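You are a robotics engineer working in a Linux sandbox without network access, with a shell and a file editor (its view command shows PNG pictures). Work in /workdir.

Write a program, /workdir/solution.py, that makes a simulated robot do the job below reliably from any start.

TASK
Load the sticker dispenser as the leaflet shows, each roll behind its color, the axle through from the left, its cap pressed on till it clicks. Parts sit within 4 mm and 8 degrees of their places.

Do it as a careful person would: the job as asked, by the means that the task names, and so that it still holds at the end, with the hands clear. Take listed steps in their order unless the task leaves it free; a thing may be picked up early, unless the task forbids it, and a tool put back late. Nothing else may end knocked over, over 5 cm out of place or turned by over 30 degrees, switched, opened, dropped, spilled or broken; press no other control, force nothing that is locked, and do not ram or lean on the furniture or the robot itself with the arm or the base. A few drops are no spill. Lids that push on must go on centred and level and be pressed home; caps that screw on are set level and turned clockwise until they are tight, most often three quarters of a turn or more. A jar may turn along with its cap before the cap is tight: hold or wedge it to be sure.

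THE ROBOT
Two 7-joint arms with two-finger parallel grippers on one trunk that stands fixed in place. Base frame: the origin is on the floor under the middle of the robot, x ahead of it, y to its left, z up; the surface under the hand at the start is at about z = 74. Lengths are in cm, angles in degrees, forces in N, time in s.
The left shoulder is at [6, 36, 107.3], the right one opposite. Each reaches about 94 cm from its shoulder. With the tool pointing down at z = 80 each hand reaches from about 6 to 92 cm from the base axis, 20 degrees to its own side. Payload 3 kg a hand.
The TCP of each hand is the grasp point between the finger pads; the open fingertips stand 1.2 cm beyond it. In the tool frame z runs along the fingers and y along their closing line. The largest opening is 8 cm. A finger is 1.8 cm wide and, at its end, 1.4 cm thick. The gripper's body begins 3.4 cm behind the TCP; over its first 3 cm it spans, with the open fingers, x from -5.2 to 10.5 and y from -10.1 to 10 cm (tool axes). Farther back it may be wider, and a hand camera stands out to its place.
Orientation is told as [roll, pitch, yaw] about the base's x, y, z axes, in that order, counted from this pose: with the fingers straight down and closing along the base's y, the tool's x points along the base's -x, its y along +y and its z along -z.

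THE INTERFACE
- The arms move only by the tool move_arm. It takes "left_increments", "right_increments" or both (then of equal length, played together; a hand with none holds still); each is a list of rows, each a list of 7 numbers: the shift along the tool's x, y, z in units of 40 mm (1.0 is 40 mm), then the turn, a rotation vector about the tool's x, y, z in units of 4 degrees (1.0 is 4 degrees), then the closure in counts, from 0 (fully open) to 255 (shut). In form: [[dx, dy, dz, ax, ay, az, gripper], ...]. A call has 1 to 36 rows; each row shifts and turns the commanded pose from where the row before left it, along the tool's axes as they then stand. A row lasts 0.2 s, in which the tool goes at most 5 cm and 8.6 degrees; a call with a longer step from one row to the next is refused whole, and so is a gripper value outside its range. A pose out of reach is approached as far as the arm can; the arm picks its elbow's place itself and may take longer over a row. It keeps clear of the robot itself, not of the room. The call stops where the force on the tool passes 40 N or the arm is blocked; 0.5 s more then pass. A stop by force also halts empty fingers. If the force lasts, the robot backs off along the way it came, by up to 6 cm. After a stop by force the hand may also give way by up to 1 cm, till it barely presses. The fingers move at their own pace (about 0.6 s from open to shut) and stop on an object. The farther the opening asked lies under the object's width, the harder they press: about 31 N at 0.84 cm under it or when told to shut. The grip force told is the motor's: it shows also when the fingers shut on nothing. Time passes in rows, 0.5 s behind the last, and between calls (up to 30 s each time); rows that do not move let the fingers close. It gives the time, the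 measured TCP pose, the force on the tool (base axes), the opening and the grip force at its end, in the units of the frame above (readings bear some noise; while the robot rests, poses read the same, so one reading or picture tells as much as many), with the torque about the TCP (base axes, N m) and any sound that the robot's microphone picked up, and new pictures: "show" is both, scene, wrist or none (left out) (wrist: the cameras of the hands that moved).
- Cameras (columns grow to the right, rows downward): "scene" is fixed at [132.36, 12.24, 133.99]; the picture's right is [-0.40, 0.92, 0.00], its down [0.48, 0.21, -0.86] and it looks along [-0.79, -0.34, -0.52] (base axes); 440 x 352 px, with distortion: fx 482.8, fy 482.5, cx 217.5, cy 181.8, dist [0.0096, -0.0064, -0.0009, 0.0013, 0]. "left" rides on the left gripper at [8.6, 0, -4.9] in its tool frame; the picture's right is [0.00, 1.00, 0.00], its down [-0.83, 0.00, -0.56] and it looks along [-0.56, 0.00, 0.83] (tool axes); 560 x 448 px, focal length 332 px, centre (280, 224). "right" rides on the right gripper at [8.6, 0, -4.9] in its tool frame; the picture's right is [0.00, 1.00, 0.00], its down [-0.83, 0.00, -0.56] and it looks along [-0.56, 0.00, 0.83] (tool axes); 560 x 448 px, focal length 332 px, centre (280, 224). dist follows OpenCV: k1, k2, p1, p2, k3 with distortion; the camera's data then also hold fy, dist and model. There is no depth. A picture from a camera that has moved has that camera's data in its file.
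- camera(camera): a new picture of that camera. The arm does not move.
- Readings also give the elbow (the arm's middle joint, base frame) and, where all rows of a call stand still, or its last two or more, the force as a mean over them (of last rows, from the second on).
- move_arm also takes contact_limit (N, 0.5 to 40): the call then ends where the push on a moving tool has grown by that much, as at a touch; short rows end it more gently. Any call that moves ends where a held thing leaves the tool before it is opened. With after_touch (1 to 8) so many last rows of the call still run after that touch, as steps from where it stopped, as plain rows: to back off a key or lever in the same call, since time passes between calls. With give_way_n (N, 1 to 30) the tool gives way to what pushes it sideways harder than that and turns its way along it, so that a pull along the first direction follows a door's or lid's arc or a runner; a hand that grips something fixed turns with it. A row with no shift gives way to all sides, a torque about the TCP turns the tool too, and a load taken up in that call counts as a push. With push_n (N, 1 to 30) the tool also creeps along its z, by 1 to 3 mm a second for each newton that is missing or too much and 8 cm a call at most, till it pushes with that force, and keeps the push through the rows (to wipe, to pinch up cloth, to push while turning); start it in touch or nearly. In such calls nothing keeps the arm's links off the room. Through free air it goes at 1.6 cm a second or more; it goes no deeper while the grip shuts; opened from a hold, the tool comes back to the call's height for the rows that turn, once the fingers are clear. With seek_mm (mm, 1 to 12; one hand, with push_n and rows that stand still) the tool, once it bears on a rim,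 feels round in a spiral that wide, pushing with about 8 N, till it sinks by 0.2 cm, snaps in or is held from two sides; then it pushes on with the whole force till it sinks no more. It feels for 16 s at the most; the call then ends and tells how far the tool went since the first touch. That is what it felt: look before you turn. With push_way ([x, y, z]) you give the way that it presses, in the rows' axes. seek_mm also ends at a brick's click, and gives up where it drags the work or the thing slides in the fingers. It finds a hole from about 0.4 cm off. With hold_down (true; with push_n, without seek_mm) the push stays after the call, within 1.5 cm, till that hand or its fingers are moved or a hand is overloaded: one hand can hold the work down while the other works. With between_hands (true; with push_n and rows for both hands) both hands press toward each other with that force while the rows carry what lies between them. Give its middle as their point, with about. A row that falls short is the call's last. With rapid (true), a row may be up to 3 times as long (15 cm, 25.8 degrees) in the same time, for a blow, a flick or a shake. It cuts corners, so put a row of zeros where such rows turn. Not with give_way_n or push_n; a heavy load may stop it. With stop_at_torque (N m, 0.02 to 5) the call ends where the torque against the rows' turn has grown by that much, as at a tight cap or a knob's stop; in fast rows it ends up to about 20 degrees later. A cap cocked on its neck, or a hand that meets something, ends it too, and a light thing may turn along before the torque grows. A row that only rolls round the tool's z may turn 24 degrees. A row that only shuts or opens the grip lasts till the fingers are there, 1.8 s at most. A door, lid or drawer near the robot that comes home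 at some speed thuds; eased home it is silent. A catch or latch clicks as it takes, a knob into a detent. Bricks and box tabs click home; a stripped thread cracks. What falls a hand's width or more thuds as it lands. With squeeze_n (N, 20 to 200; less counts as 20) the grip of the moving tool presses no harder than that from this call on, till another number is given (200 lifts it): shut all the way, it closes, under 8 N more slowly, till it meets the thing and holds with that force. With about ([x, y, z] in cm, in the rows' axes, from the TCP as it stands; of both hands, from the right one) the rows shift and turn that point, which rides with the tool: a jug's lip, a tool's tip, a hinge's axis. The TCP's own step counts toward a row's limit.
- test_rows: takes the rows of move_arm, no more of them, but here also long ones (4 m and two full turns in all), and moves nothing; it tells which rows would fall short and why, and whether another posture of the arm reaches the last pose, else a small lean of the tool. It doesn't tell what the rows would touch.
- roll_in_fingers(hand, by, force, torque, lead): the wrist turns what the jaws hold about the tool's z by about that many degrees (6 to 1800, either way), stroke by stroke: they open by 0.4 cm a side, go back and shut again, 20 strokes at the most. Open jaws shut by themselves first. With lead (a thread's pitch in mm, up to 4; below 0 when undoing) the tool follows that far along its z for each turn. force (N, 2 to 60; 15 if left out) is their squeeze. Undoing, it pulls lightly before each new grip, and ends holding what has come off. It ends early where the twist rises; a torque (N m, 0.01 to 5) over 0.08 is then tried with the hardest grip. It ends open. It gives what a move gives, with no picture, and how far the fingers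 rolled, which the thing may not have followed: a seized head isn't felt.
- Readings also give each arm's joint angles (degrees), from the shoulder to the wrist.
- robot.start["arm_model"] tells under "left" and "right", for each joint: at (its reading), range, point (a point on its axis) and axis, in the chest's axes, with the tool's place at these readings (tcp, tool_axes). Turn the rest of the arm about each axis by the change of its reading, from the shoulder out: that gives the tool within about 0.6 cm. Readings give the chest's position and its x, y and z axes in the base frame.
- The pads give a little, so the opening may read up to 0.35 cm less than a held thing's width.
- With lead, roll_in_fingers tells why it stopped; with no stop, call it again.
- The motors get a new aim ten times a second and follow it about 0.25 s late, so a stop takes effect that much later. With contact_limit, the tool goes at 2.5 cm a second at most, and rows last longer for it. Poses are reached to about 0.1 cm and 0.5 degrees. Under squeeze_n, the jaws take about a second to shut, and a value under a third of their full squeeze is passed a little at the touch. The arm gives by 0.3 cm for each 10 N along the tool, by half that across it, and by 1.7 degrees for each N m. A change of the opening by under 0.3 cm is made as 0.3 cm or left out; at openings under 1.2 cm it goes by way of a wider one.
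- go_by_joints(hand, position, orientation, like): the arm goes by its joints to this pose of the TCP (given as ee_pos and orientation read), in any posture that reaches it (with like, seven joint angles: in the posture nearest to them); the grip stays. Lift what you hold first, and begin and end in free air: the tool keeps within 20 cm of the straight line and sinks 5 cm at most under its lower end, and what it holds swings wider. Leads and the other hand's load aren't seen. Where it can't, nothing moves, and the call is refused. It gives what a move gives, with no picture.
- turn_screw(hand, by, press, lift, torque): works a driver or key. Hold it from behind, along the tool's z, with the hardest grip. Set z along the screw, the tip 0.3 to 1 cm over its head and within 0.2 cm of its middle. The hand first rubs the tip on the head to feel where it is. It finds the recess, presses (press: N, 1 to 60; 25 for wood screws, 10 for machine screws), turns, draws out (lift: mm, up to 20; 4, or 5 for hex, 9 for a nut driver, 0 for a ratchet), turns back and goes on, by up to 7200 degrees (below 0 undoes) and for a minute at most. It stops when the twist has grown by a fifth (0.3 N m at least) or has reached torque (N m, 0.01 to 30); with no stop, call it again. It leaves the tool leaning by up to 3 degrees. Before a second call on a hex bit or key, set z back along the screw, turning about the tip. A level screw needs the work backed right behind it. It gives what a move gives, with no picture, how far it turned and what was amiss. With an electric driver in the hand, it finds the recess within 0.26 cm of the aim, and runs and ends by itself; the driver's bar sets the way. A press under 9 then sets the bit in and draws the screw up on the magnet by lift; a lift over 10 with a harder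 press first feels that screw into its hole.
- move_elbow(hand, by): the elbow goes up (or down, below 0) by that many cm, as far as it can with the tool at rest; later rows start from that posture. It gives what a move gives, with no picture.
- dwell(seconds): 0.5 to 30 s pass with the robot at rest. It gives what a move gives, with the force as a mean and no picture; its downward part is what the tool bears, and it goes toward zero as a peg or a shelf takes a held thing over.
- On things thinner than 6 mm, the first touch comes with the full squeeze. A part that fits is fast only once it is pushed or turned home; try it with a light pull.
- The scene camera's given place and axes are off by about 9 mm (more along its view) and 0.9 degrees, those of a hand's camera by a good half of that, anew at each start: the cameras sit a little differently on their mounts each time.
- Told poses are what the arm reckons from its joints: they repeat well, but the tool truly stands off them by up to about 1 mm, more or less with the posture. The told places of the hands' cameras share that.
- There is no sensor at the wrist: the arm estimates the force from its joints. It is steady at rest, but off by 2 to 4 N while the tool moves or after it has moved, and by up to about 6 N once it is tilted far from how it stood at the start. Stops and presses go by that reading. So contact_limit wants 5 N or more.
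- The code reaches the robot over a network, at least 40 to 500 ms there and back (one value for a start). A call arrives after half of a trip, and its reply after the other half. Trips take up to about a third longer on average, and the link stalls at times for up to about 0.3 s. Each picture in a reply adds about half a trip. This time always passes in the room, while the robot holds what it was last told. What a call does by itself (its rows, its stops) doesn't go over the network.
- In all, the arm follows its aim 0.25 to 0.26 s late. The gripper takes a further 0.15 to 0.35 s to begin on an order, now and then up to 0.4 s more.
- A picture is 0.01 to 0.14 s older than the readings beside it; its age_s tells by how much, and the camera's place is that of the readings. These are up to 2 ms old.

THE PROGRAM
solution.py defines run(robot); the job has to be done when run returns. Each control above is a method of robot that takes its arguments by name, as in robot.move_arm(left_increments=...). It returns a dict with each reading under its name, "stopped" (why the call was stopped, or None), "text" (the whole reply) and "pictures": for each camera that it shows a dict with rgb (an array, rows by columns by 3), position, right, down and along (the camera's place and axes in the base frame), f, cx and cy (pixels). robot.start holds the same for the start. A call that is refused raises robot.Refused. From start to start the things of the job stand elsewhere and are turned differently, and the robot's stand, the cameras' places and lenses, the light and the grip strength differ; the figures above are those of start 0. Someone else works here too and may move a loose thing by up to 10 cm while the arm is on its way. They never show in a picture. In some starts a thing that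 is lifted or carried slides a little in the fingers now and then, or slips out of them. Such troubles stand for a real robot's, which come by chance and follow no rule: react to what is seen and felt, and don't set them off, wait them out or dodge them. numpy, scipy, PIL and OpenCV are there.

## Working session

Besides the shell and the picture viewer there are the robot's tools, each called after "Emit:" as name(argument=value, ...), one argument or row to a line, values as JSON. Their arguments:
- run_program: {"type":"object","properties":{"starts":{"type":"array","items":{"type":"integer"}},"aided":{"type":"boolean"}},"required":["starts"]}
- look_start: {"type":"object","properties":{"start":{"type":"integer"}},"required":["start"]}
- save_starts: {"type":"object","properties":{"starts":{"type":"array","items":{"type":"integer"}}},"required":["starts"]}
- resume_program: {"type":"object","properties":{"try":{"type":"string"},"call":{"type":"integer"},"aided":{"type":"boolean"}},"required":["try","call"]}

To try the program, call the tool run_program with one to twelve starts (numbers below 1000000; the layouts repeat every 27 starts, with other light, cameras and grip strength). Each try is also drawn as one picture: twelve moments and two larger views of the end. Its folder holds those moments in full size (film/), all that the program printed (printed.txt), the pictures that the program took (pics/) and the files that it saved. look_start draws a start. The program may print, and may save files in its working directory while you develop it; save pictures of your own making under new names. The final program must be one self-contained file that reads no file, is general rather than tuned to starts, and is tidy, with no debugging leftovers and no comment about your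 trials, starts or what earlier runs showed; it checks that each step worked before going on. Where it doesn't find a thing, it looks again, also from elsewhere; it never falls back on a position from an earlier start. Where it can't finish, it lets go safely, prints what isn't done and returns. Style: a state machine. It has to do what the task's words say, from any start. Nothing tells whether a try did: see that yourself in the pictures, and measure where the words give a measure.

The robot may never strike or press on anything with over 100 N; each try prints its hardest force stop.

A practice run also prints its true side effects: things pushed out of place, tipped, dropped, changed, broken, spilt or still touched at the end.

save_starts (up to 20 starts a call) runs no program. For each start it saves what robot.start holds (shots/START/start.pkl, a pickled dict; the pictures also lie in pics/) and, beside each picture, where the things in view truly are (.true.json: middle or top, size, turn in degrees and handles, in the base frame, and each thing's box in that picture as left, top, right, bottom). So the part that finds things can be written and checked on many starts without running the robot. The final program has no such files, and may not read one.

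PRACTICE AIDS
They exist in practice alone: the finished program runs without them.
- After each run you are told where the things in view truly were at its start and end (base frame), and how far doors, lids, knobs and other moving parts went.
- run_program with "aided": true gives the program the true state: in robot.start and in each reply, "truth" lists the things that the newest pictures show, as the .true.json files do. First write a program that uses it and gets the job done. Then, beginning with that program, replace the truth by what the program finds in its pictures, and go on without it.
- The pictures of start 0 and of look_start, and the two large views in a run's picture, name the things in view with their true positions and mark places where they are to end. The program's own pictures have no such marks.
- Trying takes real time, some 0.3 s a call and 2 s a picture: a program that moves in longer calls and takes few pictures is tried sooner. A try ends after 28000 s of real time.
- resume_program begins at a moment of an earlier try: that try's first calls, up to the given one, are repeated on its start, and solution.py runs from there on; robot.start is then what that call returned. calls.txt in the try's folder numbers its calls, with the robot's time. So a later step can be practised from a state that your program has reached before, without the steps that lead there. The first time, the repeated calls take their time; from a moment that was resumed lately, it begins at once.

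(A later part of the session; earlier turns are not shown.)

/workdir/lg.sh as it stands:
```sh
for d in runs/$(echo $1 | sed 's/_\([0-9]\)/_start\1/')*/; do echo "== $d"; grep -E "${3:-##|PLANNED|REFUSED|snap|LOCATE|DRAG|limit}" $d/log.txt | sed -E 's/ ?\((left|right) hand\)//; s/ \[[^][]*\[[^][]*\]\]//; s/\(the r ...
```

```bash
cd /workdir && f(){ sh lg.sh $1 140 "${3:-##|PLANNED|LOCATE|DRAG|limit}" | sed -n "/PLANNED $2/,\$p" | awk '/^LOCATE/{n++; if(n>3)next} !/^LOCATE/{n=0} {print}'; }; declare -f f > fn.sh; f 031_177 guide; echo; f 031_178 cap; echo; f 031_182 axle '##|PLANNED|LOCATE|DRAG|limit|TRACK.*axle'; echo; f 031_180 axle '##|PLANNED|LOCATE|DRAG|limit|TRACK.*axle' | head -12
```

```text
PLANNED guide bar right 0 [46.3 -5.53 75.95] -> [ 54.06 -21.95 73.99] -15 0s
## DROP guide bar 0 [46.32 -5.56 81.88]
## CARRY: dropped
LOCATE 50 guide bar 4 0.65 err [ 0.13 0. -0.07] yaw 0.6 tilt 0.0/0 [46.13 -5.47 74.7 ]
PLANNED guide bar left turn[1] 0 [45.91 -0.68 75.55] -> [42. -3. 74.] 90 1s
PLANNED guide bar left 5 [42.33 -1.86 84.6 ] -> [ 54.06 -21.95 73.99] -15 0s
## SLID guide bar 0.79 1 err [-0.73 0.16 -0.37] yaw -0.3 tilt -1.0/90 PRIOR err [ 0.04 0.16 -0.17] yaw 0.2 tilt 0.1/90
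## INSERT: the left hand met something on its way
## INSERT: the left hand met something on its way
LOCATE 58 guide bar 4 0.29 err [-0. 0.02 0.05] yaw 1.1 tilt 90.0/90 [41.85 -2.58 80.6 ]
LOCATE 59 guide bar 6 0.31 err [ -3.74 15.26 -26.22] yaw 0.6 tilt 5.0/90 [ 38.84 -32.67 76.06]
LOCATE 60 guide bar 4 0.17 err [-17.44 19.68 -10.27] yaw -15.1 tilt -0.0/90 [ 53.19 -27.8 74.7 ]
## Not in place: guide bar

PLANNED cap left turn[0] 0 [51.11 2.71 75.7 ] -> [42. 0. 74.] 0 0s
## DROP cap 0.14 [49.84 1.9 86.77]
## CARRY: dropped
LOCATE 37 cap 4 0.35 err [-16.12 -37.8 -14.53] yaw 20.2 tilt -58.4/90 [ 63.68 -16.3 81.94]
LOCATE 38 cap 6 0.30 err [ 43.96 -11.95 -0.21] yaw 5.0 tilt 3.8/90 [ 64.6 -19.67 77.83]
LOCATE 39 cap 4 0.22 err [ 44.01 -12. 6.62] yaw 5.2 tilt -4.3/90 [ 65.14 -19.75 78.37]
## Not in place: cap, guide bar

PLANNED axle right 1 [ 64.35 -15.91 76.31] -> [43.85 -8.11 73.99] 90 0s
TRACK 29 appr axle 0.64 moved [ 0.03 -0.26 -0. ] [-0. -0. -0.4] err [-0.07 0.14 -0.02] yaw -0.5 tilt 0.0/90 
## DROP axle 0.04 [ 63.59 -15.06 88.53]
## CARRY: dropped
LOCATE 30 axle 4 0.50 err [-0.18 0.24 0.55] yaw -1.3 tilt -4.1/90 [ 60.23 -15.12 74.52]
PLANNED axle right 0 [ 59.36 -22.07 75.4 ] -> [43.85 -8.11 73.99] 90 0s
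TRACK 31 appr axle 0.37 moved [ 0. -0.24 0.08] [-0.2 -0.9 -2.7] err [-0.16 -0.01 0.63] yaw 1.6 tilt -4.1/90 
## INSERT: the axle does not go in
## INSERT: the axle does not go in
LOCATE 36 axle 4 0.48 err [-0.13 -0.12 -0.47] yaw -0.8 tilt -2.9/90 [ 59.99 -15.56 74.64]
PLANNED axle right 0 [ 59.42 -22.56 75.37] -> [44.26 -6.95 73.99] 93 0s
TRACK 37 appr axle 0.39 moved [-0.04 -0.24 0.01] [ 0.1 -0.1 -2.1] err [-0.16 -0.37 -0.46] yaw -2.9 tilt -2.9/90 
## INSERT: the axle does not go in
## CARRY: the frame is not where it should be
LOCATE 42 frame 4 0.41 err [-0.11 0.01 0. ] yaw 0.3 tilt 0.0/0 [45.2 -4.51 74. ]
LOCATE 43 axle 4 0.53 err [-0.13 -0.14 -0.09] yaw 0.2 tilt -0.5/90 [ 60.17 -15.53 74.93]
PLANNED axle right 3 [ 59.35 -22.52 75.37] -> [45.2 -4.51 74. ] 91 0s
TRACK 44 appr axle 0.48 moved [ 0.02 -0.02 0.03] [ 0. -0.2 -0.1] err [-0.11 -0.16 -0.06] yaw -0.0 tilt -0.5/90 
## INSERT: the axle does not go in
## INSERT: the axle does not go in
LOCATE 49 axle 4 0.50 err [-0.08 -0.3 0.01] yaw -0.7 tilt -2.7/90 [ 60.2 -15.5 74.8]
PLANNED axle right 1 [ 59.38 -22.48 75.51] -> [45.23 -3.51 74. ] 87 0s
TRACK 50 appr axle 0.37 moved [0.04 0. 0.28] [ 0.1 -2.2 0. ] err [-0.03 -0.3 0.29] yaw -2.9 tilt -2.7/90 
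## BACK_UP: the left hand met something on its way
## VERIFY: the frame is not where it should be
LOCATE 56 frame 4 0.18 err [-1.56 -0.01 0.1 ] yaw 0.9 tilt 0.0/1 [45.5 -2.16 74. ]
LOCATE 57 frame 6 0.21 err [-1.55 -0.06 0.1 ] yaw 0.4 tilt 0.0/1 [45.54 -2.15 74. ]
LOCATE 58 frame 4 0.19 err [-1.46 -0.02 0.1 ] yaw 0.6 tilt 0.0/1 [45.51 -2.06 74. ]
## Not in place: axle, cap, guide bar

PLANNED axle left 3 [74.97 1.23 76.31] -> [42.02 3.85 74. ] -90 0s
TRACK 27 appr axle 0.58 moved [ 0.24 0.12 -0. ] [ 0. -0. 1.9] err [ 0.19 -0.08 -0.02] yaw 0.4 tilt 0.0/90 
## DROP axle 0 [74.72 1.33 86.58]
## CARRY: dropped
LOCATE 28 axle 4 0.51 err [0.03 0.1 0.07] yaw -1.9 tilt -2.5/93 [65.74 5.37 74.89]
PLANNED axle left 3 [72.54 7.16 75.57] -> [42.02 3.85 74. ] -90 0s
TRACK 29 appr axle 0.53 moved [0.08 0.01 0.05] [-0. 0.2 -0. ] err [0.11 0.11 0.12] yaw -1.7 tilt -2.5/93 
## INSERT: the axle does not go in
TRACK 35 veri axle 0.49 moved [-0.08 -0.01 -0.06] [ 0. -0.7 0.3] err [ 0. -0.08 0.04] yaw 1.0 tilt 0.7/90 
PLANNED cap left turn[0] 0 [50.94 2.41 75.7 ] -> [ 69. -12. 74.] -150 0s
PLANNED cap right 2 [ 68.85 -12.49 75.65] -> [42.23 3.15 74. ] -91 0s
PLANNED guide bar right 3 [67.96 12.33 75.95] -> [42.25 3.33 73.99] -92 0s
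```

```bash
cd /workdir && ls && cat mk.sh && wc -l src/*.py && cat src/z_dev.py
```

```text
ba.py
cal1.pkl
dv.py
ed.py
f2.py
f3.py
fitdim.py
fn.sh
frame0.pkl
frame1.pkl
hand.py
kin.py
lay.py
lg.sh
mk.sh
mn.py
old
pads.pkl
par.sh
pics
q.py
q2.py
rc.py
rect.py
runs
shots
solution.py
src
start0
sv.py
svall.sh
t1.py
t10.py
t11.py
t12.py
t13.py
t14.py
t15.py
t16.py
t17.py
t18.py
t19.py
t2.py
t20.py
t21.py
t22.py
t23.py
t24.py
t25.py
t26.py
t27.py
t28.py
t29.py
t3.py
t30.py
t31.py
t32.py
t4.py
t5.py
t6.py
t7.py
t8.py
t9.py
tr.py
v
vs.py
cd /workdir; cat src/a_geom.py src/b_shapes.py src/c_vision.py src/d_bench.py src/e_plan.py src/f_hand.py src/g_job.py $([ "$1" = final ] || echo src/z_dev.py) > solution.py; python -c "import ast;ast.parse(open('solution.py').read())"
  155 src/a_geom.py
  227 src/b_shapes.py
  297 src/c_vision.py
  351 src/d_bench.py
  299 src/e_plan.py
  105 src/f_hand.py
  382 src/g_job.py
   90 src/z_dev.py
 1906 total


import pickle,time,traceback,builtins
np.set_printoptions(suppress=True,precision=2,linewidth=220)
LOG=open('log.txt','w');REC=[];LAST={}
def log(*a): builtins.print(*a,file=LOG,flush=True)
def print(*a): builtins.print(*[str(x)[:150] for x in a]);log('##',*a)
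class Spy:
    def __init__(s,r): s.r=r;s.start=r.start;s.Refused=r.Refused;s.n=0
    def __getattr__(s,k):
        def call(**a):
            try: r=getattr(s.r,k)(**a)
            except s.Refused as e: log('  REFUSED',k,str(e)[:200]);raise
            s.n+=1
            if k=='camera': LAST.update(truth=r.get('truth',[]),pic=r['pictures'][a['camera']],n=s.n)
            elif k!='dwell':
                for h in ('left','right'):
                    if h+'_increments' in a or a.get('hand')==h:
                        log(f'  {s.n}',k[:2],h[0],r['time_s'],r[h+'_ee_pos'],'F',r[h+'_wrist_force'],'g',r[h+'_finger_gap'],[round(v) for v in r[h+'_joint angles']] if k[0]=='g' else '',(r['stopped'] or '').replace('the force on the tool changed by as much as was asked','TOUCH').replace('; the commanded pose is now the measured one','').replace("; the commanded pose now lies on the row's line",'').replace('stopped in ','')[:90],r.get('heard') or '')
            return r
        return call
_look=Hand.look
def look(h):
    v=_look(h);v.raw=dict(pic={k:x for k,x in LAST['pic'].items() if k!='rgb'},truth=LAST['truth'],gap=v.gap,side=h.side,n=LAST['n']);cv2.imwrite('p%d.png'%LAST['n'],LAST['pic']['rgb'][...,::-1]);return v
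Hand.look=look
def _wrap(cls,name):
    f=getattr(cls,name)
    def g(self,*a,**k):
        t=time.process_time()
        try: return f(self,*a,**k)
        finally:
            c=self.choice
            if name=='plan' and c and c.origin is None and c.part.pose is not None: log('PLANNED',c.part.name,c.hand.side,'' if c.placing is c.part.fitting else 'turn%s'%[k for k,t in enumerate(c.part.turnings) if t is c.placing],[g is c.grasp for g in c.placing.grasps].index(True),where(c.pick),'->',where(c.site),round(float(heading(c.site))),'%.0fs'%(time.process_time()-t))
    setattr(cls,name,lambda self,*a,**k:(log(name.upper()),LAST.update(state=name,job=self),g(self,*a,**k))[2])
for st in State:
    if st is not State.END: _wrap(Job,st.name.lower())
WORD={'frame':'frame','left plate':'plate','right plate':'plate','axle':'dispenser axle','cap':'cap','guide bar':'bar','leaflet':'leaflet',**{c+' roll':c for c in BAYS}}
def _err(thing,view,truth=None):
    T=[t for t in truth or view.raw['truth'] if WORD[thing.name] in t['name']]
    if thing.pose is None: return 'none '+str([(t['centre'],t['yaw'],t['tilt']) for t in T])
    P=thing.placed(view)@shift(0,0,3*(thing.name=='frame'))
    if not T: return 'at %s %.1f tilt %.1f'%(where(P),heading(P),np.degrees(np.arcsin(P[2,0])))
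    t=min(T,key=lambda t:np.linalg.norm(t['centre']-where(P)))
    return 'err %s yaw %.1f tilt %.1f/%s'%(P[:3,:3].T@(where(P)-t['centre']),(heading(P)-t['yaw']+45)%90-45,np.degrees(np.arcsin(np.clip(P[2,0],-1,1))),t.get('tilt'))
def _state(b): return dict(level=b.level,solids=[vars(s) for s in (b.holders,b.bounds,b.margins)],things=[(t.pose,t.hand and t.hand.side,getattr(t,'seated',0)) for t in b.things],hands={h.side:(h.mount.pose,h.table_colour) for h in LAST['job'].hands},state=LAST['state'])
_refit=Bench.refit
def refit(b,thing,poses,view,slack,*a):
    st=_state(b);p0=thing.pose;e0=_err(thing,view) if thing.hand else '';m=_refit(b,thing,poses,view,slack,*a)
    d=inverse(p0)@thing.pose
    log('TRACK',len(REC),LAST['state'][:4],thing.name,'held' if thing.hand else '','%.2f'%thing.mark,'moved',where(d),np.degrees(rotvec(d)).round(1),_err(thing,view),'PRIOR '+e0 if e0 else '')
    REC.append(dict(st,name=thing.name,views=[view.raw],result=thing.pose,mark=thing.mark,slack=slack))
    return m
Bench.refit=refit
_slid=Bench.regauge
def slid(b,p,v):
    st=_state(b);p0=p.pose;e0=_err(p,v);p.mark=0;_slid(b,p,v)
    log('HELD',len(REC),LAST['state'][:4],p.name,'%.2f'%p.mark,e0);REC.append(dict(st,name=p.name,views=[v.raw],result=p.pose,mark=p.mark,slack=IN_FINGERS))
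    if p.pose is not p0: log('## SLID',p.name,'%.2f %.0f'%apart(p0,p.pose),_err(p,v),'PRIOR',e0)
Bench.regauge=slid
DROPS={'axle':1,'cap':.5,'guide bar':1};STOP=None
_carry=Job.carry;DROPPED=collections.Counter()
def _drop(job):
    c=job.choice;h=c.hand
    if 'rng' not in LAST: LAST['rng']=np.random.default_rng(int(sum(job.robot.start['left_ee_pos'])*100+job.robot.start['pictures']['left']['rgb'].sum()))
    rng=LAST['rng'];DROPPED[c.part]+=1
    if DROPPED[c.part]<=1+(c.part.name=='cap') and rng.random()<DROPS.get(c.part.name,0):
        goal=job.tool_poses()[0];t=max(0,rng.uniform(-.5,.3))
        j=h.joints*(1-t)+t*h.kinematics.solve(goal);p=h.kinematics.forward(j)[0] if t else raised(h.aim,-rng.uniform(1,7))
        job.travel(h,p) if t else h.slide(p)
        log('## DROP',c.part.name,round(t,2),where(p))
        v=unit(where(goal)-where(c.origin))*[1,1,0]*4*t*(1-t)*rng.random()*8+(t==0)*5*Z+rng.normal(size=3)*[.5,.5,0]
        h.opening=min(8,c.grasp.width+1.2);h.slide(shift(*v)@p,np.linalg.norm(v)/4+1e-3);h.grip(0)
        raise Setback('dropped')
    return _carry(job)
Job.carry=_drop
_due=Job.due
Job.due=lambda j:(lambda p:None if p and p.name==STOP else p)(_due(j))
_locate=Bench.locate
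def locate(b,thing,views,last,spots):
    st=_state(b);t=time.process_time();m=_locate(b,thing,views,last,spots);T=[t for v in views for t in v.raw['truth']]
    log('LOCATE',len(REC),thing.name,len(views),'%.2f'%m,str(b.dbg).replace('np.float64(','').replace(')',''),_err(thing,views[-1],T)[:150],where(thing.pose))
    scan=LAST['state']=='scan'
    REC.append(dict(st,name=thing.name,views=[v.raw for v in views],result=thing.pose,mark=m,middle=(65,-5) if scan else where(last),last=last,reach=50 if scan else 16))
    return m
Bench.locate=locate
_run=run
def run(robot):
    try: _run(Spy(robot))
    except Exception: builtins.print(traceback.format_exc()[-900:]);log('## CRASH')
    pickle.dump(REC,open('rec.pkl','wb'))
```

```bash
cd /workdir && cat src/a_geom.py src/b_shapes.py
```

```text
import collections
import contextlib
import dataclasses
import enum
import functools
import itertools
import operator

import cv2
import numpy as np
from scipy import ndimage
from scipy.spatial.transform import Rotation

# Lengths are in cm, angles in degrees. A pose is a 4 x 4 matrix; most helpers take stacks of them.

X, Y, Z = AXES = np.eye(3)
FIRST = operator.itemgetter(0)


def unit(v):
    return v / (np.linalg.norm(v, axis=-1, keepdims=True) + 1e-12)


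def grid(*ranges):
    return np.stack(np.meshgrid(*ranges, indexing="ij"), -1).reshape(-1, len(ranges))


def steps(reach, step):
    return np.arange(-round(reach / step), round(reach / step) + 1) * step


def shift(x=0.0, y=0.0, z=0.0):
    offset = np.stack(np.broadcast_arrays(x, y, z), -1)
    pose = np.tile(np.eye(4), offset.shape[:-1] + (1, 1))
    pose[..., :3, 3] = offset
    return pose


def turn(axis, angle):
    angle = np.radians(np.asarray(angle, float))[..., None, None]
    cross = np.zeros((4, 4))
    cross[:3, :3] = np.cross(AXES, axis)
    return np.eye(4) + np.sin(angle) * cross + (1 - np.cos(angle)) * (cross @ cross)


def twist(offset, rotvec):
    pose = shift(*np.transpose(offset))
    pose[..., :3, :3] = Rotation.from_rotvec(rotvec).as_matrix()
    return pose


def raised(pose, height):
    return shift(0, 0, height) @ pose


def attitude(pose):
    return shift(*-where(pose)) @ pose


def inverse(pose):
    return np.linalg.inv(pose)


def carry(pose, points):
    return np.insert(points, 3, 1, -1) @ np.swapaxes(pose[..., :3, :], -1, -2).copy()


def coordinates(pose, points):
    """Like carry for a single pose, but with x, y and z as three arrays."""
    return (pose[:3, :3] @ points.reshape(-1, 3).T + pose[:3, 3:]).reshape((3,) + points.shape[:-1])


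def where(pose):
    return pose[..., :3, 3]


def rotvec(pose):
    return Rotation.from_matrix(pose[..., :3, :3]).as_rotvec()


def heading(pose):
    return np.degrees(np.arctan2(pose[..., 1, 0], pose[..., 0, 0]))


def apart(a, b):
    """Distance and angle between two poses."""
    return np.linalg.norm(where(a) - where(b)), np.degrees(np.linalg.norm(rotvec(inverse(a) @ b)))


def within(a, b, distance, angle):
    return max(np.divide(apart(a, b), (distance, angle))) < 1


def between(a, b, count):
    """Poses along the straight way from a (left out) to b."""
    spin = rotvec(inverse(a) @ b)
    return np.array([shift(*(where(b) - where(a)) * t) @ a @ twist(0 * X, spin * t)
                     for t in np.arange(1, count + 1) / count])


FINGERS_DOWN = turn(Y, 180)


class Kinematics:
    """One arm's joints, from the model that the robot gives."""

    def __init__(self, start, side):
        model = start["arm_model"][side]
        self.chest = shift(*start["chest position"])
        self.chest[:3, :3] = np.transpose(start["chest axes"])
        self.axes = unit(np.array(model["axis"]))
        self.points = np.array(model["point"])
        self.at = np.array(model["at"])
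        self.low, self.high = np.transpose(model["range"])
        self.tool = shift(*model["tcp"])
        self.tool[:3, :3] = Rotation.from_matrix(np.transpose(model["tool_axes"])).as_matrix()
        self.shoulder = carry(self.chest, self.points[:1])[0]

    def forward(self, joints):
        """The tool's pose, and a point on and the direction of each joint's axis."""
        link, points, axes = np.tile(self.chest, joints.shape[:-1] + (1, 1)), [], []
        for j, (axis, point) in enumerate(zip(self.axes, self.points)):
            points.append(link[..., :3, :3] @ point + where(link))
            axes.append(link[..., :3, :3] @ axis)
            step = turn(axis, joints[..., j] - self.at[j])
            step[..., :3, 3] = point - step[..., :3, :3] @ point
            link = link @ step
        return link @ self.tool, np.stack(points, -2), np.stack(axes, -2)

    def step(self, joints, goal, free=np.ones(7)):
        """The least change of the free joints that brings the tool toward goal, and the miss before it."""
        tool, points, axes = self.forward(joints)
        swing = 0.5 * np.cross(tool[..., :3, :3], goal[..., :3, :3], axis=-2).sum(-1)
        miss = np.concatenate([(where(goal) - where(tool)) / 30, swing], -1)
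        slope = np.concatenate([np.cross(axes, where(tool)[..., None, :] - points) / 30, axes], -1) * free[:, None]
        normal = np.swapaxes(slope, -1, -2) @ slope + 1e-4 * np.eye(6)
        change = np.degrees(slope @ np.linalg.solve(normal, miss[..., None]))[..., 0]
        change /= np.maximum(1, abs(change).max(-1, keepdims=True) / 25)
        return joints + change, 30 * np.linalg.norm(miss, axis=-1)

    def solve(self, goals):
        """Joints that reach the goals with the elbow straight above the arm; NaN where there are none."""
        reach = where(goals) - 20 * goals[..., :3, 2] - self.shoulder
        stretch = np.clip((np.linalg.norm(reach, axis=-1) - 40) / 40, 0, 1)
        joints = np.array([0, 0, 0, 140, 0, 45, -45]) + stretch[..., None] * [0, 50, 0, -70, 0, 10, 0]
        joints[..., 0] = np.degrees(np.arctan2(reach[..., 1], reach[..., 0])) * np.sign(self.axes[0, 2])
        tool, _, axes = self.forward(joints)
        local = inverse(tool) @ goals
        roll = np.degrees(np.arctan2(local[..., 1, 0] - local[..., 0, 1], local[..., 0, 0] + local[..., 1, 1]))
        joints[..., 6] += roll * np.sign((axes[..., 6, :] * tool[..., :3, 2]).sum(-1))
        for _ in range(12):
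            joints, miss = self.step(joints, goals, np.arange(7) != 2)
        middle = (self.low[6] + self.high[6]) / 2
        joints[..., 6] = (joints[..., 6] - middle + 180) % 360 - 180 + middle
        return np.where(miss[..., None] < 0.05, joints, np.nan)


class Solids:
    """Blocks and rods: a pose and half sizes for each. A rod lies along its own x."""

    def __init__(self, poses=(), halves=(), rods=()):
        self.poses = np.reshape(poses, (-1, 4, 4))
        self.halves = np.reshape(halves, (-1, 3))
        self.rods = np.array(rods, bool)

    def __add__(self, other):
        return Solids(np.r_[self.poses, other.poses], np.r_[self.halves, other.halves], np.r_[self.rods, other.rods])

    def at(self, pose):
        return Solids(pose @ self.poses, self.halves, self.rods)

    def __getitem__(self, chosen):
        return Solids(self.poses[chosen], self.halves[chosen], self.rods[chosen])

    def around(self, a, b, radius):
        """The solids that may come within radius of the line from a to b."""
        offsets, way = where(self.poses) - a, b - a
        offsets = offsets - np.clip(offsets @ way / (way @ way + 1e-9), 0, 1)[:, None] * way
        return self[np.linalg.norm(offsets, axis=1) < radius + np.linalg.norm(self.halves, axis=1)]

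    def distance(self, points):
        """How far each point lies outside the nearest solid; below 0 inside."""
        least = np.full(points.shape[:-1], np.inf)
        for back, half, rod in zip(inverse(self.poses), self.halves, self.rods):
            x, y, z = abs(coordinates(back, points))
            over = [x - half[0], np.hypot(y, z) - half[1]] if rod else [x - half[0], y - half[1], z - half[2]]
            outside = np.sqrt(sum(np.maximum(side, 0) ** 2 for side in over))
            least = np.minimum(least, outside + np.minimum(np.maximum.reduce(over), 0))
        return least

    def hide(self, points, eye):
        """Which points lie behind a solid, seen from the eye."""
        hidden = np.zeros(points.shape[:-1], bool)
        for back, half, rod in zip(inverse(self.poses), self.halves - 0.02, self.rods):
            start = coordinates(back, points)
            ray = coordinates(back, eye + np.zeros(points.shape[:-2] + (3,)))[..., None] - start + 1e-9
            enter, leave = 0, 1
            for k in range(1 if rod else 3):
                middle, spread = -start[k] / ray[k], half[k] / abs(ray[k])
                enter, leave = np.maximum(enter, middle - spread), np.minimum(leave, middle + spread)
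            if rod:
                square = ray[1] ** 2 + ray[2] ** 2
                middle = -(start[1] * ray[1] + start[2] * ray[2]) / square
                spread = np.sqrt(np.maximum(middle ** 2 - (start[1] ** 2 + start[2] ** 2 - half[1] ** 2) / square, 0))
                enter, leave = np.maximum(enter, middle - spread), np.minimum(leave, middle + spread)
            hidden |= leave > enter
        return hidden


def block(x, y, z):
    """The block that fills three ranges."""
    ends = np.array([x, y, z], float)
    return Solids(shift(*ends.mean(1)), np.ptp(ends, axis=1) / 2, [False])


def span(half, middle=0.0):
    return middle - half, middle + half


ALONG_Z = turn(Y, -90)


class Shape:
    """What a thing looks like: its solids, points along its edges, patches of known colour, and what covers these."""

    def __init__(self, step=0.5):
        self.step, self.solids, self.cover = step, Solids(), Solids()
        self.points, self.tangents = np.zeros((2, 0, 3))
        self.outlined, self.patches = [], []

    def line(self, a, b):
        way = np.subtract(b, a)
        count = max(2, round(np.linalg.norm(way) / self.step))
        self.points = np.r_[self.points, a + np.linspace(0, 1, count + 2)[1:-1, None] * way]
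        self.tangents = np.r_[self.tangents, np.tile(unit(way), (count, 1))]

    def rectangle(self, x, y, z):
        corners = [(x[0], y[0], z), (x[1], y[0], z), (x[1], y[1], z), (x[0], y[1], z)]
        for k in range(4):
            self.line(corners[k - 1], corners[k])

    def ring(self, pose, radius, count=14):
        around = pose @ turn(X, np.arange(count) * 360 / count)
        self.points = np.r_[self.points, where(around) + radius * around[:, :3, 1]]
        self.tangents = np.r_[self.tangents, around[:, :3, 2]]

    def box(self, x, y, z, foot=True):
        self.solids += block(x, y, z)
        for level in z if foot else z[1:]:
            self.rectangle(x, y, level)
        for corner in itertools.product(x, y):
            self.line((*corner, z[0]), (*corner, z[1]))

    def rod(self, pose, x, radius, rims=14):
        self.solids += Solids(pose @ shift(np.mean(x)), (np.ptp(x) / 2, radius, radius), [True])
        self.outlined.append((pose, np.linspace(*x, max(3, round(np.ptp(x) / self.step)) + 2)[1:-1], radius))
        for end in x if rims else ():
            self.ring(pose @ shift(end), radius, rims)

    def patch(self, tint, x, y, z, pose=shift()):
        self.patches.append((tint, carry(pose, grid(*map(np.atleast_1d, (x, y, z))))))

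    def take_in(self, solids):
        self.solids += solids
        self.cover += solids

    @property
    def radius(self):
        return np.linalg.norm(self.points, axis=1).mean()

    def edges(self, eye):
        """Points and directions of the edges, with the outlines that the rods show to the eye."""
        lead = eye.shape[:-1] + (1, 1)
        points, tangents = [np.tile(self.points, lead)], [self.tangents]
        for pose, stations, radius in self.outlined:
            axis, ray = pose[:3, 0], eye - where(pose)
            ray = ray - (ray @ axis)[..., None] * axis
            lean = np.minimum(radius / np.linalg.norm(ray, axis=-1, keepdims=True), 1)
            for side in (-1, 1):
                out = lean * unit(ray) + side * np.sqrt(1 - lean ** 2) * np.cross(axis, unit(ray))
                points.append(where(pose) + radius * out[..., None, :] + stations[:, None] * axis)
                tangents.append(np.tile(axis, (len(stations), 1)))
        return np.concatenate(points, -2), np.concatenate(tangents)


# The dispenser's axes: x along the axle from the left to the right, y to the back, z up from the table.
# Each part's own axes are those that it has when it is in its place.
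AXLE_Y, AXLE_Z, WALL_X, SLOT_X, PIN_X, PIN_Y = 1.4, 4.4, 6.05, 2.017, 5.8, -3.42
BAYS = {"green": -4.04, "yellow": 0.0, "red": 4.04}


def frame_shape():
    shape = Shape()
    shape.box(span(7.5), span(5.5), (0, 1.18), foot=False)
    shape.patch("blue", (0, -4, 4), (1.4, -3, 4.6), 1.5)
    shape.patch("table", span(9), span(7), 0)
    for side in (-1, 1):
        shape.box((side * 5.545, side * WALL_X), span(3.51, 1.41), (1.18, 6))
        shape.ring(shift(side * 5.545, AXLE_Y, AXLE_Z), 0.6)
        shape.ring(shift(side * WALL_X, AXLE_Y, AXLE_Z), 0.7)
        shape.box(span(0.54, side * SLOT_X), span(3.85, 1.41), (1.18, 2.8), foot=False)
        shape.rectangle(span(0.374, side * SLOT_X), span(3.71, 1.41), 2.8)
        post = shift(side * PIN_X, PIN_Y) @ ALONG_Z
        shape.rod(post, (1.18, 2.6), 0.59, rims=10)
        shape.rod(post, (2.6, 4.0), 0.28, rims=0)
        shape.ring(post @ shift(4.3), 0.18, 6)
        shape.solids += block(span(5.5), (AXLE_Y + side * 2.2, AXLE_Y + side * 2.43), (1.18, 2.4))
    for tint, x in BAYS.items():
        shape.rectangle(span(1.68, x), span(0.63, -4.714), 1.18)
        shape.patch(tint, span(1.35, x), span(0.3, -4.714), 1.18)
        for y in span(2.43, AXLE_Y):
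            shape.line((x - 1.3, y, 2.58), (x + 1.3, y, 2.58))
    return shape


def plate_shape(tint):
    shape = Shape()
    shape.box(span(0.2), span(3.5), span(3.7))
    for x in span(0.2):
        shape.ring(shift(x, 0, -0.5), 0.72, 18)
    shape.patch(tint, 0, (0, -2.7, 2.7), (1.7, 2.8))
    shape.patch("pale", 0, (0, -1.5, 1.5, -3, 3), 3.65)
    return shape


def roll_shape(tint):
    shape = Shape()
    shape.rod(shift(), span(1.25), 2.8, rims=28)
    for x in span(1.25):
        shape.ring(shift(x), 1.25)
    shape.patch(tint, (0, -0.8, 0.8), (0, -1.5, 1.5), (0, -1.5, 1.5))
    return shape


def axle_shape():
    shape = Shape(0.7)
    shape.rod(shift(), (-7.58, -5.83), 1.1)
    shape.rod(shift(), (-5.83, 6.9), 0.5, rims=0)
    shape.patch("metal", (-4, -2, 0, 2, 4, 6), 0, 0)
    shape.patch("black", (-6.7, -6.3, -7.1), span(0.5), 0)
    return shape


def cap_shape():
    shape = Shape(0.4)
    shape.rod(shift(), span(1.0), 1.1, rims=20)
    shape.patch("black", (0, -0.5, 0.5), span(0.5), span(0.5))
    shape.patch("table", 0, span(2), span(2))
    return shape


def bar_shape():
    shape = Shape()
    shape.box(span(6.6), span(0.7), span(0.7))
    for x, z in itertools.product(span(PIN_X), span(0.7)):
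        shape.ring(shift(x, 0, z) @ ALONG_Z, 0.39)
    shape.patch("metal", (0, -1.6, 1.6, -3.2, 3.2, -4.8, 4.8), 0, 0)
    shape.patch("table", (-7, 0, 7), span(2.2), 0)
    return shape


def leaflet_shape():
    """The leaflet, from the middle of its foot; it leans back toward +y."""
    shape, board = Shape(1.5), shift(0, 0, 0.45) @ turn(X, 60)
    for x in (-21, -10.1, 0, 10.1, 21):
        shape.line(*carry(board, np.array([(x, 1, 0), (x, 25, 0)])))
    for y in (0, 13.7, 30.1):
        shape.line(*carry(board, np.array([(-21, y, 0), (21, y, 0)])))
    for x in (0, -19.5, 19.5):
        shape.patch("pale", span(0.5, x), (1.5, 12.5), 0, board)
    shape.patch("table", steps(18, 9), -1.5, 0)
    for x in span(24):
        shape.patch("table", x, (1, 3, 5), 0)
    shape.solids = block(span(21), (0, 30.1), (-0.5, 0)).at(board) + block(span(20), (9, 19), (0, 14))
    return shape


def table_edge_shape():
    shape = Shape(1.2)
    shape.line((-30, 0, 0), (30, 0, 0))
    shape.patch("table", steps(25, 5), 1, 0)
    return shape
```

```bash
cd /workdir && cat src/c_vision.py
```

```text
MOUNT = shift(8.6, 0, -4.9) @ turn(Y, -34.26) @ turn(Z, 90)
# Colours as log(red / green), log(blue / green) and log(green), counted from the table's: middle and spread.
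TINTS = {"table": ((0, 0, 0), (0.03, 0.05, 0.4)), "black": ((-0.07, 0.17, -1.4), (0.08, 0.12, 0.55)),
         "blue": ((-0.21, 0.38, -0.9), (0.08, 0.12, 0.45)), "pale": ((-0.08, 0.17, 0.1), (0.06, 0.07, 0.5)),
         "metal": ((-0.07, 0.16, -0.1), (0.06, 0.09, 0.5)),
         "grey": ((-0.02, 0.08, -0.3), (0.05, 0.08, 0.25)), "green": ((-0.7, -0.45, -0.5), (0.35, 0.35, 1)),
         "red": ((0.8, 0.1, -0.9), (0.4, 0.25, 1)), "yellow": ((0.03, -1.0, 0), (0.12, 0.45, 1)),
         "dark": ((0, 0.1, -1.5), (0.3, 0.3, 0.6))}
DIRECTIONS = 8


def pad_shape(gap):
    """The two fingers at an opening, with the edges of their dark pads that the hand's camera sees."""
    shape = Shape(0.12)
    for side in (1, -1):
        for a, b in (((0.6, 0.25, 1.027), (0.6, 0.8, 1.027)), ((0.9, 0.892, -0.55), (0.9, 0.869, 0.8)),
                     ((0.85, 0.768, -0.728), (-0.65, 0.761, -0.728)), ((-0.72, 0.25, -0.758), (-0.72, 0.7, -0.758))):
            shape.line(*((np.array([a, b]) + [0, gap / 2, 0]) * [1, side, 1]))
        shape.patch("dark", (0.7, -0.5), side * (gap / 2 + np.array([0.1, 0.6])), (-0.55, 0.75))
    return shape


def finger_blocks(gap):
    return sum((block(span(0.9), (side * gap / 2, side * (gap / 2 + 1.37)), (-0.75, 1.15))
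                + block(span(1.0), (side * (gap / 2 + 0.8), side * (gap / 2 + 2.5)), (-3.6, -0.9))
                for side in (-1, 1)), Solids())


class Body:
    """A pose to be fitted: on the table, or riding with a hand's tool. It strays from home by about slack."""

    def __init__(self, shape, pose, slack, hand=None):
        self.shape, self.pose, self.home, self.slack, self.hand = shape, pose, pose, slack, hand
        self.support = 0.0

    def placed(self, view, poses=None):
        poses = self.pose if poses is None else poses
        return view.tool @ poses if self.hand else poses

    def strayed(self):
        return np.r_[where(self.pose) - where(self.home), rotvec(self.pose @ inverse(self.home))]

    def slope(self, view, points, pull):
        """How the edge points move across their edges in the picture as this pose shifts and turns."""
        axes = view.tool[:3, :3] if self.hand else AXES
        return np.c_[pull @ axes, np.cross(points - where(self.placed(view)), pull) @ axes]

    def nudge(self, change):
        self.pose = twist(where(self.pose) + change[:3], change[3:]) @ attitude(self.pose)


class View:
    """A picture of a hand's camera."""

    def __init__(self, hand, picture, gap):
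        told = shift(*picture["position"])
        told[:3, :3] = Rotation.from_matrix(np.c_[picture["right"], picture["down"], picture["along"]]).as_matrix()
        self.hand, self.tool, self.gap = hand, told @ inverse(MOUNT), gap
        self.focal, self.centre = picture["f"], np.array([picture["cx"], picture["cy"]]) - 0.5
        self.rgb = picture["rgb"].astype(np.float32) / 255
        self.size = np.array(self.rgb.shape[1::-1])
        self.whole = np.pad(np.ones(self.size[::-1] - 12, np.uint8), 6)
        root = np.sqrt(self.rgb + 0.01)
        light = root @ np.float32([0.3, 0.55, 0.15])
        channels = np.dstack([light, 0.7 * (root[..., 0] - root[..., 1]), 0.7 * (light - root[..., 2])])
        self.image = cv2.GaussianBlur(channels, (0, 0), 0.6)
        logs = np.log(cv2.blur(self.rgb, (3, 3)) + 0.02)
        self.colours = np.dstack([logs[..., 0] - logs[..., 1], logs[..., 2] - logs[..., 1], logs[..., 1]])
        self.glare = (logs.max(-1) > 0) & (logs.min(-1) > -0.5)

    @property
    def camera(self):
        return self.hand.mount.placed(self)

    def project(self, points):
        x, y, z = coordinates(inverse(self.camera), points)
        scale = self.focal / np.maximum(z, 1e-3)
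        return np.stack([x * scale + self.centre[0], y * scale + self.centre[1]], -1)

    def past_fingers(self):
        mask = self.whole.copy()
        fingers = finger_blocks(self.gap).at(self.tool)
        for corners in carry(fingers.poses, grid(*[span(1)] * 3) * (fingers.halves[:, None] + 0.05)):
            cv2.fillConvexPoly(mask, cv2.convexHull(self.project(corners).astype(np.int32)), 0)
        return mask

    def shows(self, pixels, shape=None):
        """Which pixels lie inside the picture and, unless the shape is the pads', clear of the fingers."""
        return self.read(self.whole if shape is PADS else self.past_fingers, pixels) > 0

    def read(self, layers, pixels):
        columns, rows = (np.clip(pixels[..., k] + 0.5, 0, self.size[k] - 1).astype(int) for k in (0, 1))
        return layers[rows, columns]

    def tinted(self, tint):
        """How well each pixel goes with a colour, from 0 to 1. Where there is glare, it may look washed out."""
        if " or " in tint:
            return np.maximum(*map(self.tinted, tint.split(" or ")))
        middle, spread = np.array(TINTS[tint])
        off = cv2.transform(self.colours, np.c_[np.diag(1 / spread), -(self.hand.table_colour + middle) / spread])
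        off[self.glare] -= np.clip(off[self.glare], (-0.1, 0, 0) / spread, (0, 0.15, 0) / spread)
        return np.exp(cv2.transform(off ** 2, np.full((1, 3), -0.5)))

    def lines(self):
        """For each pixel and direction, how plainly an edge across that direction runs nearby."""
        dx, dy = (cv2.Sobel(self.image, -1, *order, scale=1 / 8) for order in ((1, 0), (0, 1)))
        power = (dx ** 2 + dy ** 2).sum(-1) + 1e-9
        layers = []
        for angle in np.arange(DIRECTIONS, dtype=np.float32) * np.pi / DIRECTIONS:
            share = ((dx * np.cos(angle) + dy * np.sin(angle)) ** 2).sum(-1) / power
            layer = cv2.blur(share ** 8 * power / (power + 0.012 ** 2), (3, 3))
            layers.append(cv2.GaussianBlur(cv2.dilate(layer, np.ones((3, 3))), (0, 0), 1.5))
        return np.dstack(layers) - 0.7 * np.mean(layers, 0)[..., None]

    def discount(self, known, level):
        """Lets the lines count for little where known solids hide the table at its level."""
        pixels = grid(*(np.arange(2, size, 4) for size in self.size[::-1]))[:, ::-1]
        rays, eye = np.insert((pixels - self.centre) / self.focal, 2, 1, 1) @ self.camera[:3, :3].T, where(self.camera)
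        ground = eye + rays * (level - eye[2]) / np.minimum(rays[:, 2:], -0.1)
        bare = cv2.erode(np.float32(~known.hide(ground, eye)).reshape(self.size[::-1] // 4), np.ones((3, 3)))
        self.lines = self.lines * (0.3 + 0.7 * cv2.resize(bare, self.size))[..., None]

    def edges(self, shape, poses, screens, every=1):
        """A shape's edge points, their pixels, the directions across the edges, and which are in sight."""
        eye = where(inverse(poses) @ self.camera)
        local, tangents = (part[..., ::every, :] for part in shape.edges(eye))
        points = carry(poses, local)
        pixels = self.project(points)
        along = self.project(carry(poses, local + 0.01 * tangents)) - pixels
        middle = points.reshape(-1, 3).mean(0)
        screens = screens.around(middle, where(self.camera), np.linalg.norm(points - middle, axis=-1).max())
        seen = self.shows(pixels, shape) & ~shape.solids.hide(local, eye) & ~screens.hide(points, where(self.camera))
        return points, pixels, unit(along[..., ::-1] * [1, -1]), seen

    def nearest_edges(self, pixels, normals, reach):
        """How far along each normal the picture has an edge, and how plain that edge is (0 to 1)."""
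        steps = np.arange(-reach - 1, reach + 1.01, 0.5)
        profile = 0
        for aside in (-1.5, -0.5, 0.5, 1.5):
            at = (pixels + aside * normals[:, ::-1] * [1, -1])[:, None] + steps[:, None] * normals[:, None]
            profile += cv2.remap(self.image, at.astype(np.float32), None, cv2.INTER_CUBIC,
                                 borderMode=cv2.BORDER_REPLICATE) / 4
        slope, steps = np.linalg.norm(profile[:, 2:] - profile[:, :-2], axis=2), steps[2:-2]
        before, here, after = slope[:, :-2], slope[:, 1:-1], slope[:, 2:]
        merit = ((here > before) & (here >= after) & (here > 0.008)) * np.sqrt(np.minimum(here, 0.1))
        merit = merit * np.exp(-0.5 * (steps / (0.6 * reach)) ** 2)
        best = np.arange(len(merit)), merit.argmax(1)
        offsets = steps[best[1]] + (before - after)[best] / (4 * np.minimum((before - 2 * here + after)[best], -1e-9))
        found = merit[best] > 0
        return np.where(found, offsets, 0), found * np.minimum(here[best] / 0.04, 1)


def fit(sightings, free, reaches=(6, 4, 3, 2, 2, 1.5)):
    """Moves the free bodies till the edges of each sighting (view, body, screens) lie on those in its picture."""
    for body in free:
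        body.support = 0.0
    for reach in reaches:
        slopes, offsets, weights, owners = [], [], [], []
        for view, body, screens in sightings:
            points, pixels, normals, seen = view.edges(body.shape, body.placed(view), screens)
            if seen.sum() < 4:
                continue
            points, pixels, normals = points[seen], pixels[seen], normals[seen]
            offset, weight = view.nearest_edges(pixels, normals, reach)
            pull = np.stack([((view.project(points + 1e-4 * axis) - pixels) * normals).sum(1) / 1e-4
                             for axis in AXES], 1)
            slopes.append(np.hstack([((other is body) - (other is view.hand.mount)) * other.slope(view, points, pull)
                                     for other in free]))
            offsets.append(offset)
            weights.append(weight)
            owners += [body] * len(offset)
        if not slopes:
            return
        slope, offset, weight = map(np.concatenate, (slopes, offsets, weights))
        firmness = np.concatenate([np.r_[body.slack[:3], np.radians(body.slack[3:])] for body in free]) ** -2
        strayed = np.concatenate([body.strayed() for body in free])
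        miss = offset
        for _ in range(5):
            trust = weight / (1 + (miss / (0.3 * reach)) ** 2)
            change = np.linalg.solve(slope.T * trust @ slope + np.diag(firmness),
                                     slope.T @ (trust * offset) - firmness * strayed)
            miss = offset - slope @ change
        for body, part in zip(free, change.reshape(-1, 6)):
            body.nudge(part)
    for body in set(owners):
        own = np.array([owner is body for owner in owners])
        hits = np.minimum(2 * weight, 1) * np.exp(-(1.5 * miss / reach) ** 2)
        body.support = hits[own].sum() / (own.sum() + 0.15 * len(body.shape.points))


def colour_marks(body, poses, views, screens=Solids()):
    """For each pose, how well the pictures show the body's colours where they should be."""
    marks, back = [], inverse(poses)
    eyes = [where(back @ (view.hand.mount.pose if body.hand else view.camera)) for view in views]
    for tint, spots in body.shape.patches:
        if tint == "table" and body.hand:
            continue
        total, count, points = 0.1 * len(spots), 0.3 * len(spots), carry(poses, spots)
        for view, eye in zip(views, eyes):
            placed = carry(view.tool, points) if body.hand else points
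            pixels = view.project(placed)
            shown = view.shows(pixels, body.shape) & ~screens.hide(placed, where(view.camera))
            shown &= ~body.shape.cover.hide(np.broadcast_to(spots, points.shape), eye)
            total = total + (view.read(view.tinted(tint), pixels) * shown).sum(-1)
            count = count + shown.sum(-1)
        marks.append(np.log(total / count))
    return np.exp(np.mean(marks, 0))


def edge_marks(body, poses, views, blur=0):
    """For each pose, how well the pictures show the body's edges where they should be, give or take blur pixels."""
    total, count = 0, 0
    for view in views:
        lines = cv2.GaussianBlur(view.lines, (0, 0), blur) * np.hypot(1, blur / 3) if blur else view.lines
        _, pixels, normals, seen = view.edges(body.shape, body.placed(view, poses), Solids(),
                                              1 + len(body.shape.points) // (25 if blur else 150))
        direction = np.rint(np.arctan2(normals[..., 1], normals[..., 0]) / np.pi * DIRECTIONS).astype(int)
        marks = np.take_along_axis(view.read(lines, pixels), direction[..., None] % DIRECTIONS, -1)[..., 0]
        total, count = total + (marks * seen).sum(-1), count + seen.sum(-1)
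    return total / (count + 0.15 * seen.shape[-1])


def ranked(body, poses, views, blur=0):
    """The likeliest of many poses, the best first."""
    colour = colour_marks(body, poses, views)
    likely = np.argsort(-colour)[:800]
    return poses[likely[np.argsort(-edge_marks(body, poses[likely], views, blur) - 0.5 * colour[likely])]]


def best_of(body, poses, views, screens, tries=3, reaches=(6, 4, 3, 2, 2, 1.5)):
    """Gives the body the best of the first few unlike poses, fitted to the edges. Returns a mark from 0 to 1."""
    results = []
    while len(poses) and len(results) < tries:
        body.pose = body.home = poses[0]
        fit([(view, body, screens) for view in views], [body], reaches)
        results.append((body.support * np.sqrt(colour_marks(body, body.pose, views, screens)), body.pose, body.home))
        spots = carry(poses, np.vstack([spots for _, spots in body.shape.patches]))
        unlike = np.linalg.norm(spots[:, :, None] - spots[0], axis=-1).min(-1).max(-1)
        poses = poses[unlike > 0.3 + body.shape.radius / 8]
    mark, body.pose, body.home = max(results, key=FIRST)
    return mark


def resting_poses(shape, rest, spots, views, screens, step):
    """Poses worth a closer look for a shape that rests on the table at one of the spots."""
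    places = spots + where(rest)
    total, count = 0, 0.3
    for view in views:
        pixels = view.project(places)
        seen = view.shows(pixels) & ~screens.hide(places, where(view.camera))
        total = total + seen * view.read(cv2.dilate(view.tinted(shape.patches[0][0]), np.ones((7, 7))), pixels)
        count = count + seen
    marks = total / count * (screens.distance(places) > 0.8)
    likely = np.argsort(-marks)[:np.clip((marks > 0.6 * marks.max()).sum(), 1, 1500)]
    count = int(2 * np.pi * shape.radius / step)
    return (shift(*spots[likely].T)[:, None] @ turn(Z, np.arange(count) * 360 / count) @ rest).reshape(-1, 4, 4)


def tumbled_poses(body, spots, views, obstacles):
    """Poses worth a closer look for a body that leans anyhow over one of the spots: random ones, shaken to fit."""
    dice, points = np.random.default_rng(0), body.shape.edges(X + Y)[0]
    points = points[::len(points) // 14]

    def marks(poses, blur):
        room = obstacles.distance(carry(poses, points)).min(-1)
        result, able = np.full(len(poses), -1.0), abs(room) < 0.6 + blur / 10
        result[able] = edge_marks(body, poses[able], views, blur) + 0.25 * colour_marks(body, poses[able], views)
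        return result

    count = 60000
    poses = twist(dice.choice(spots, count) + np.outer(dice.uniform(0, 11, count), Z),
                  Rotation.from_quat(dice.normal(size=(count, 4))).as_rotvec())
    best = marks(poses, 9)
    for kept, blur in ((600, 7), (300, 5), (150, 4), (100, 3), (80, 2), (60, 1.5), (60, 1)):
        shakes = dice.normal(size=(2, kept * 30, 3)) * blur / 9 * np.tile(np.linspace(0, 1, 30), kept)[:, None] ** 0.5
        poses = np.repeat(poses[np.argsort(-best)[:kept]], 30, 0) @ twist(shakes[0], shakes[1] / body.shape.radius)
        best = marks(poses, blur).reshape(kept, 30)
        poses, best = poses[30 * np.arange(kept) + best.argmax(1)], best.max(1)
    return poses[np.argsort(-best)]


def bore_shown(pose, views, screens):
    """How plainly the pictures show a dark hole in the cap's -x end; below 0 where they show that there is none."""
    spots, total = where(pose @ turn(X, np.arange(0, 360, 30))[:, None] @ shift(-1, [0.2, 0.8])), 0
    for view in views:
        pixels, facing = view.project(spots), -unit(where(inverse(pose) @ view.camera))[0]
        if facing > 0.3 and (view.shows(pixels) & ~screens.hide(spots, where(view.camera))).all():
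            middle, rim = np.median(view.read(view.colours, pixels)[..., 2], 0)
            total += rim - middle - 0.3
    return total


PADS = pad_shape(8)
```

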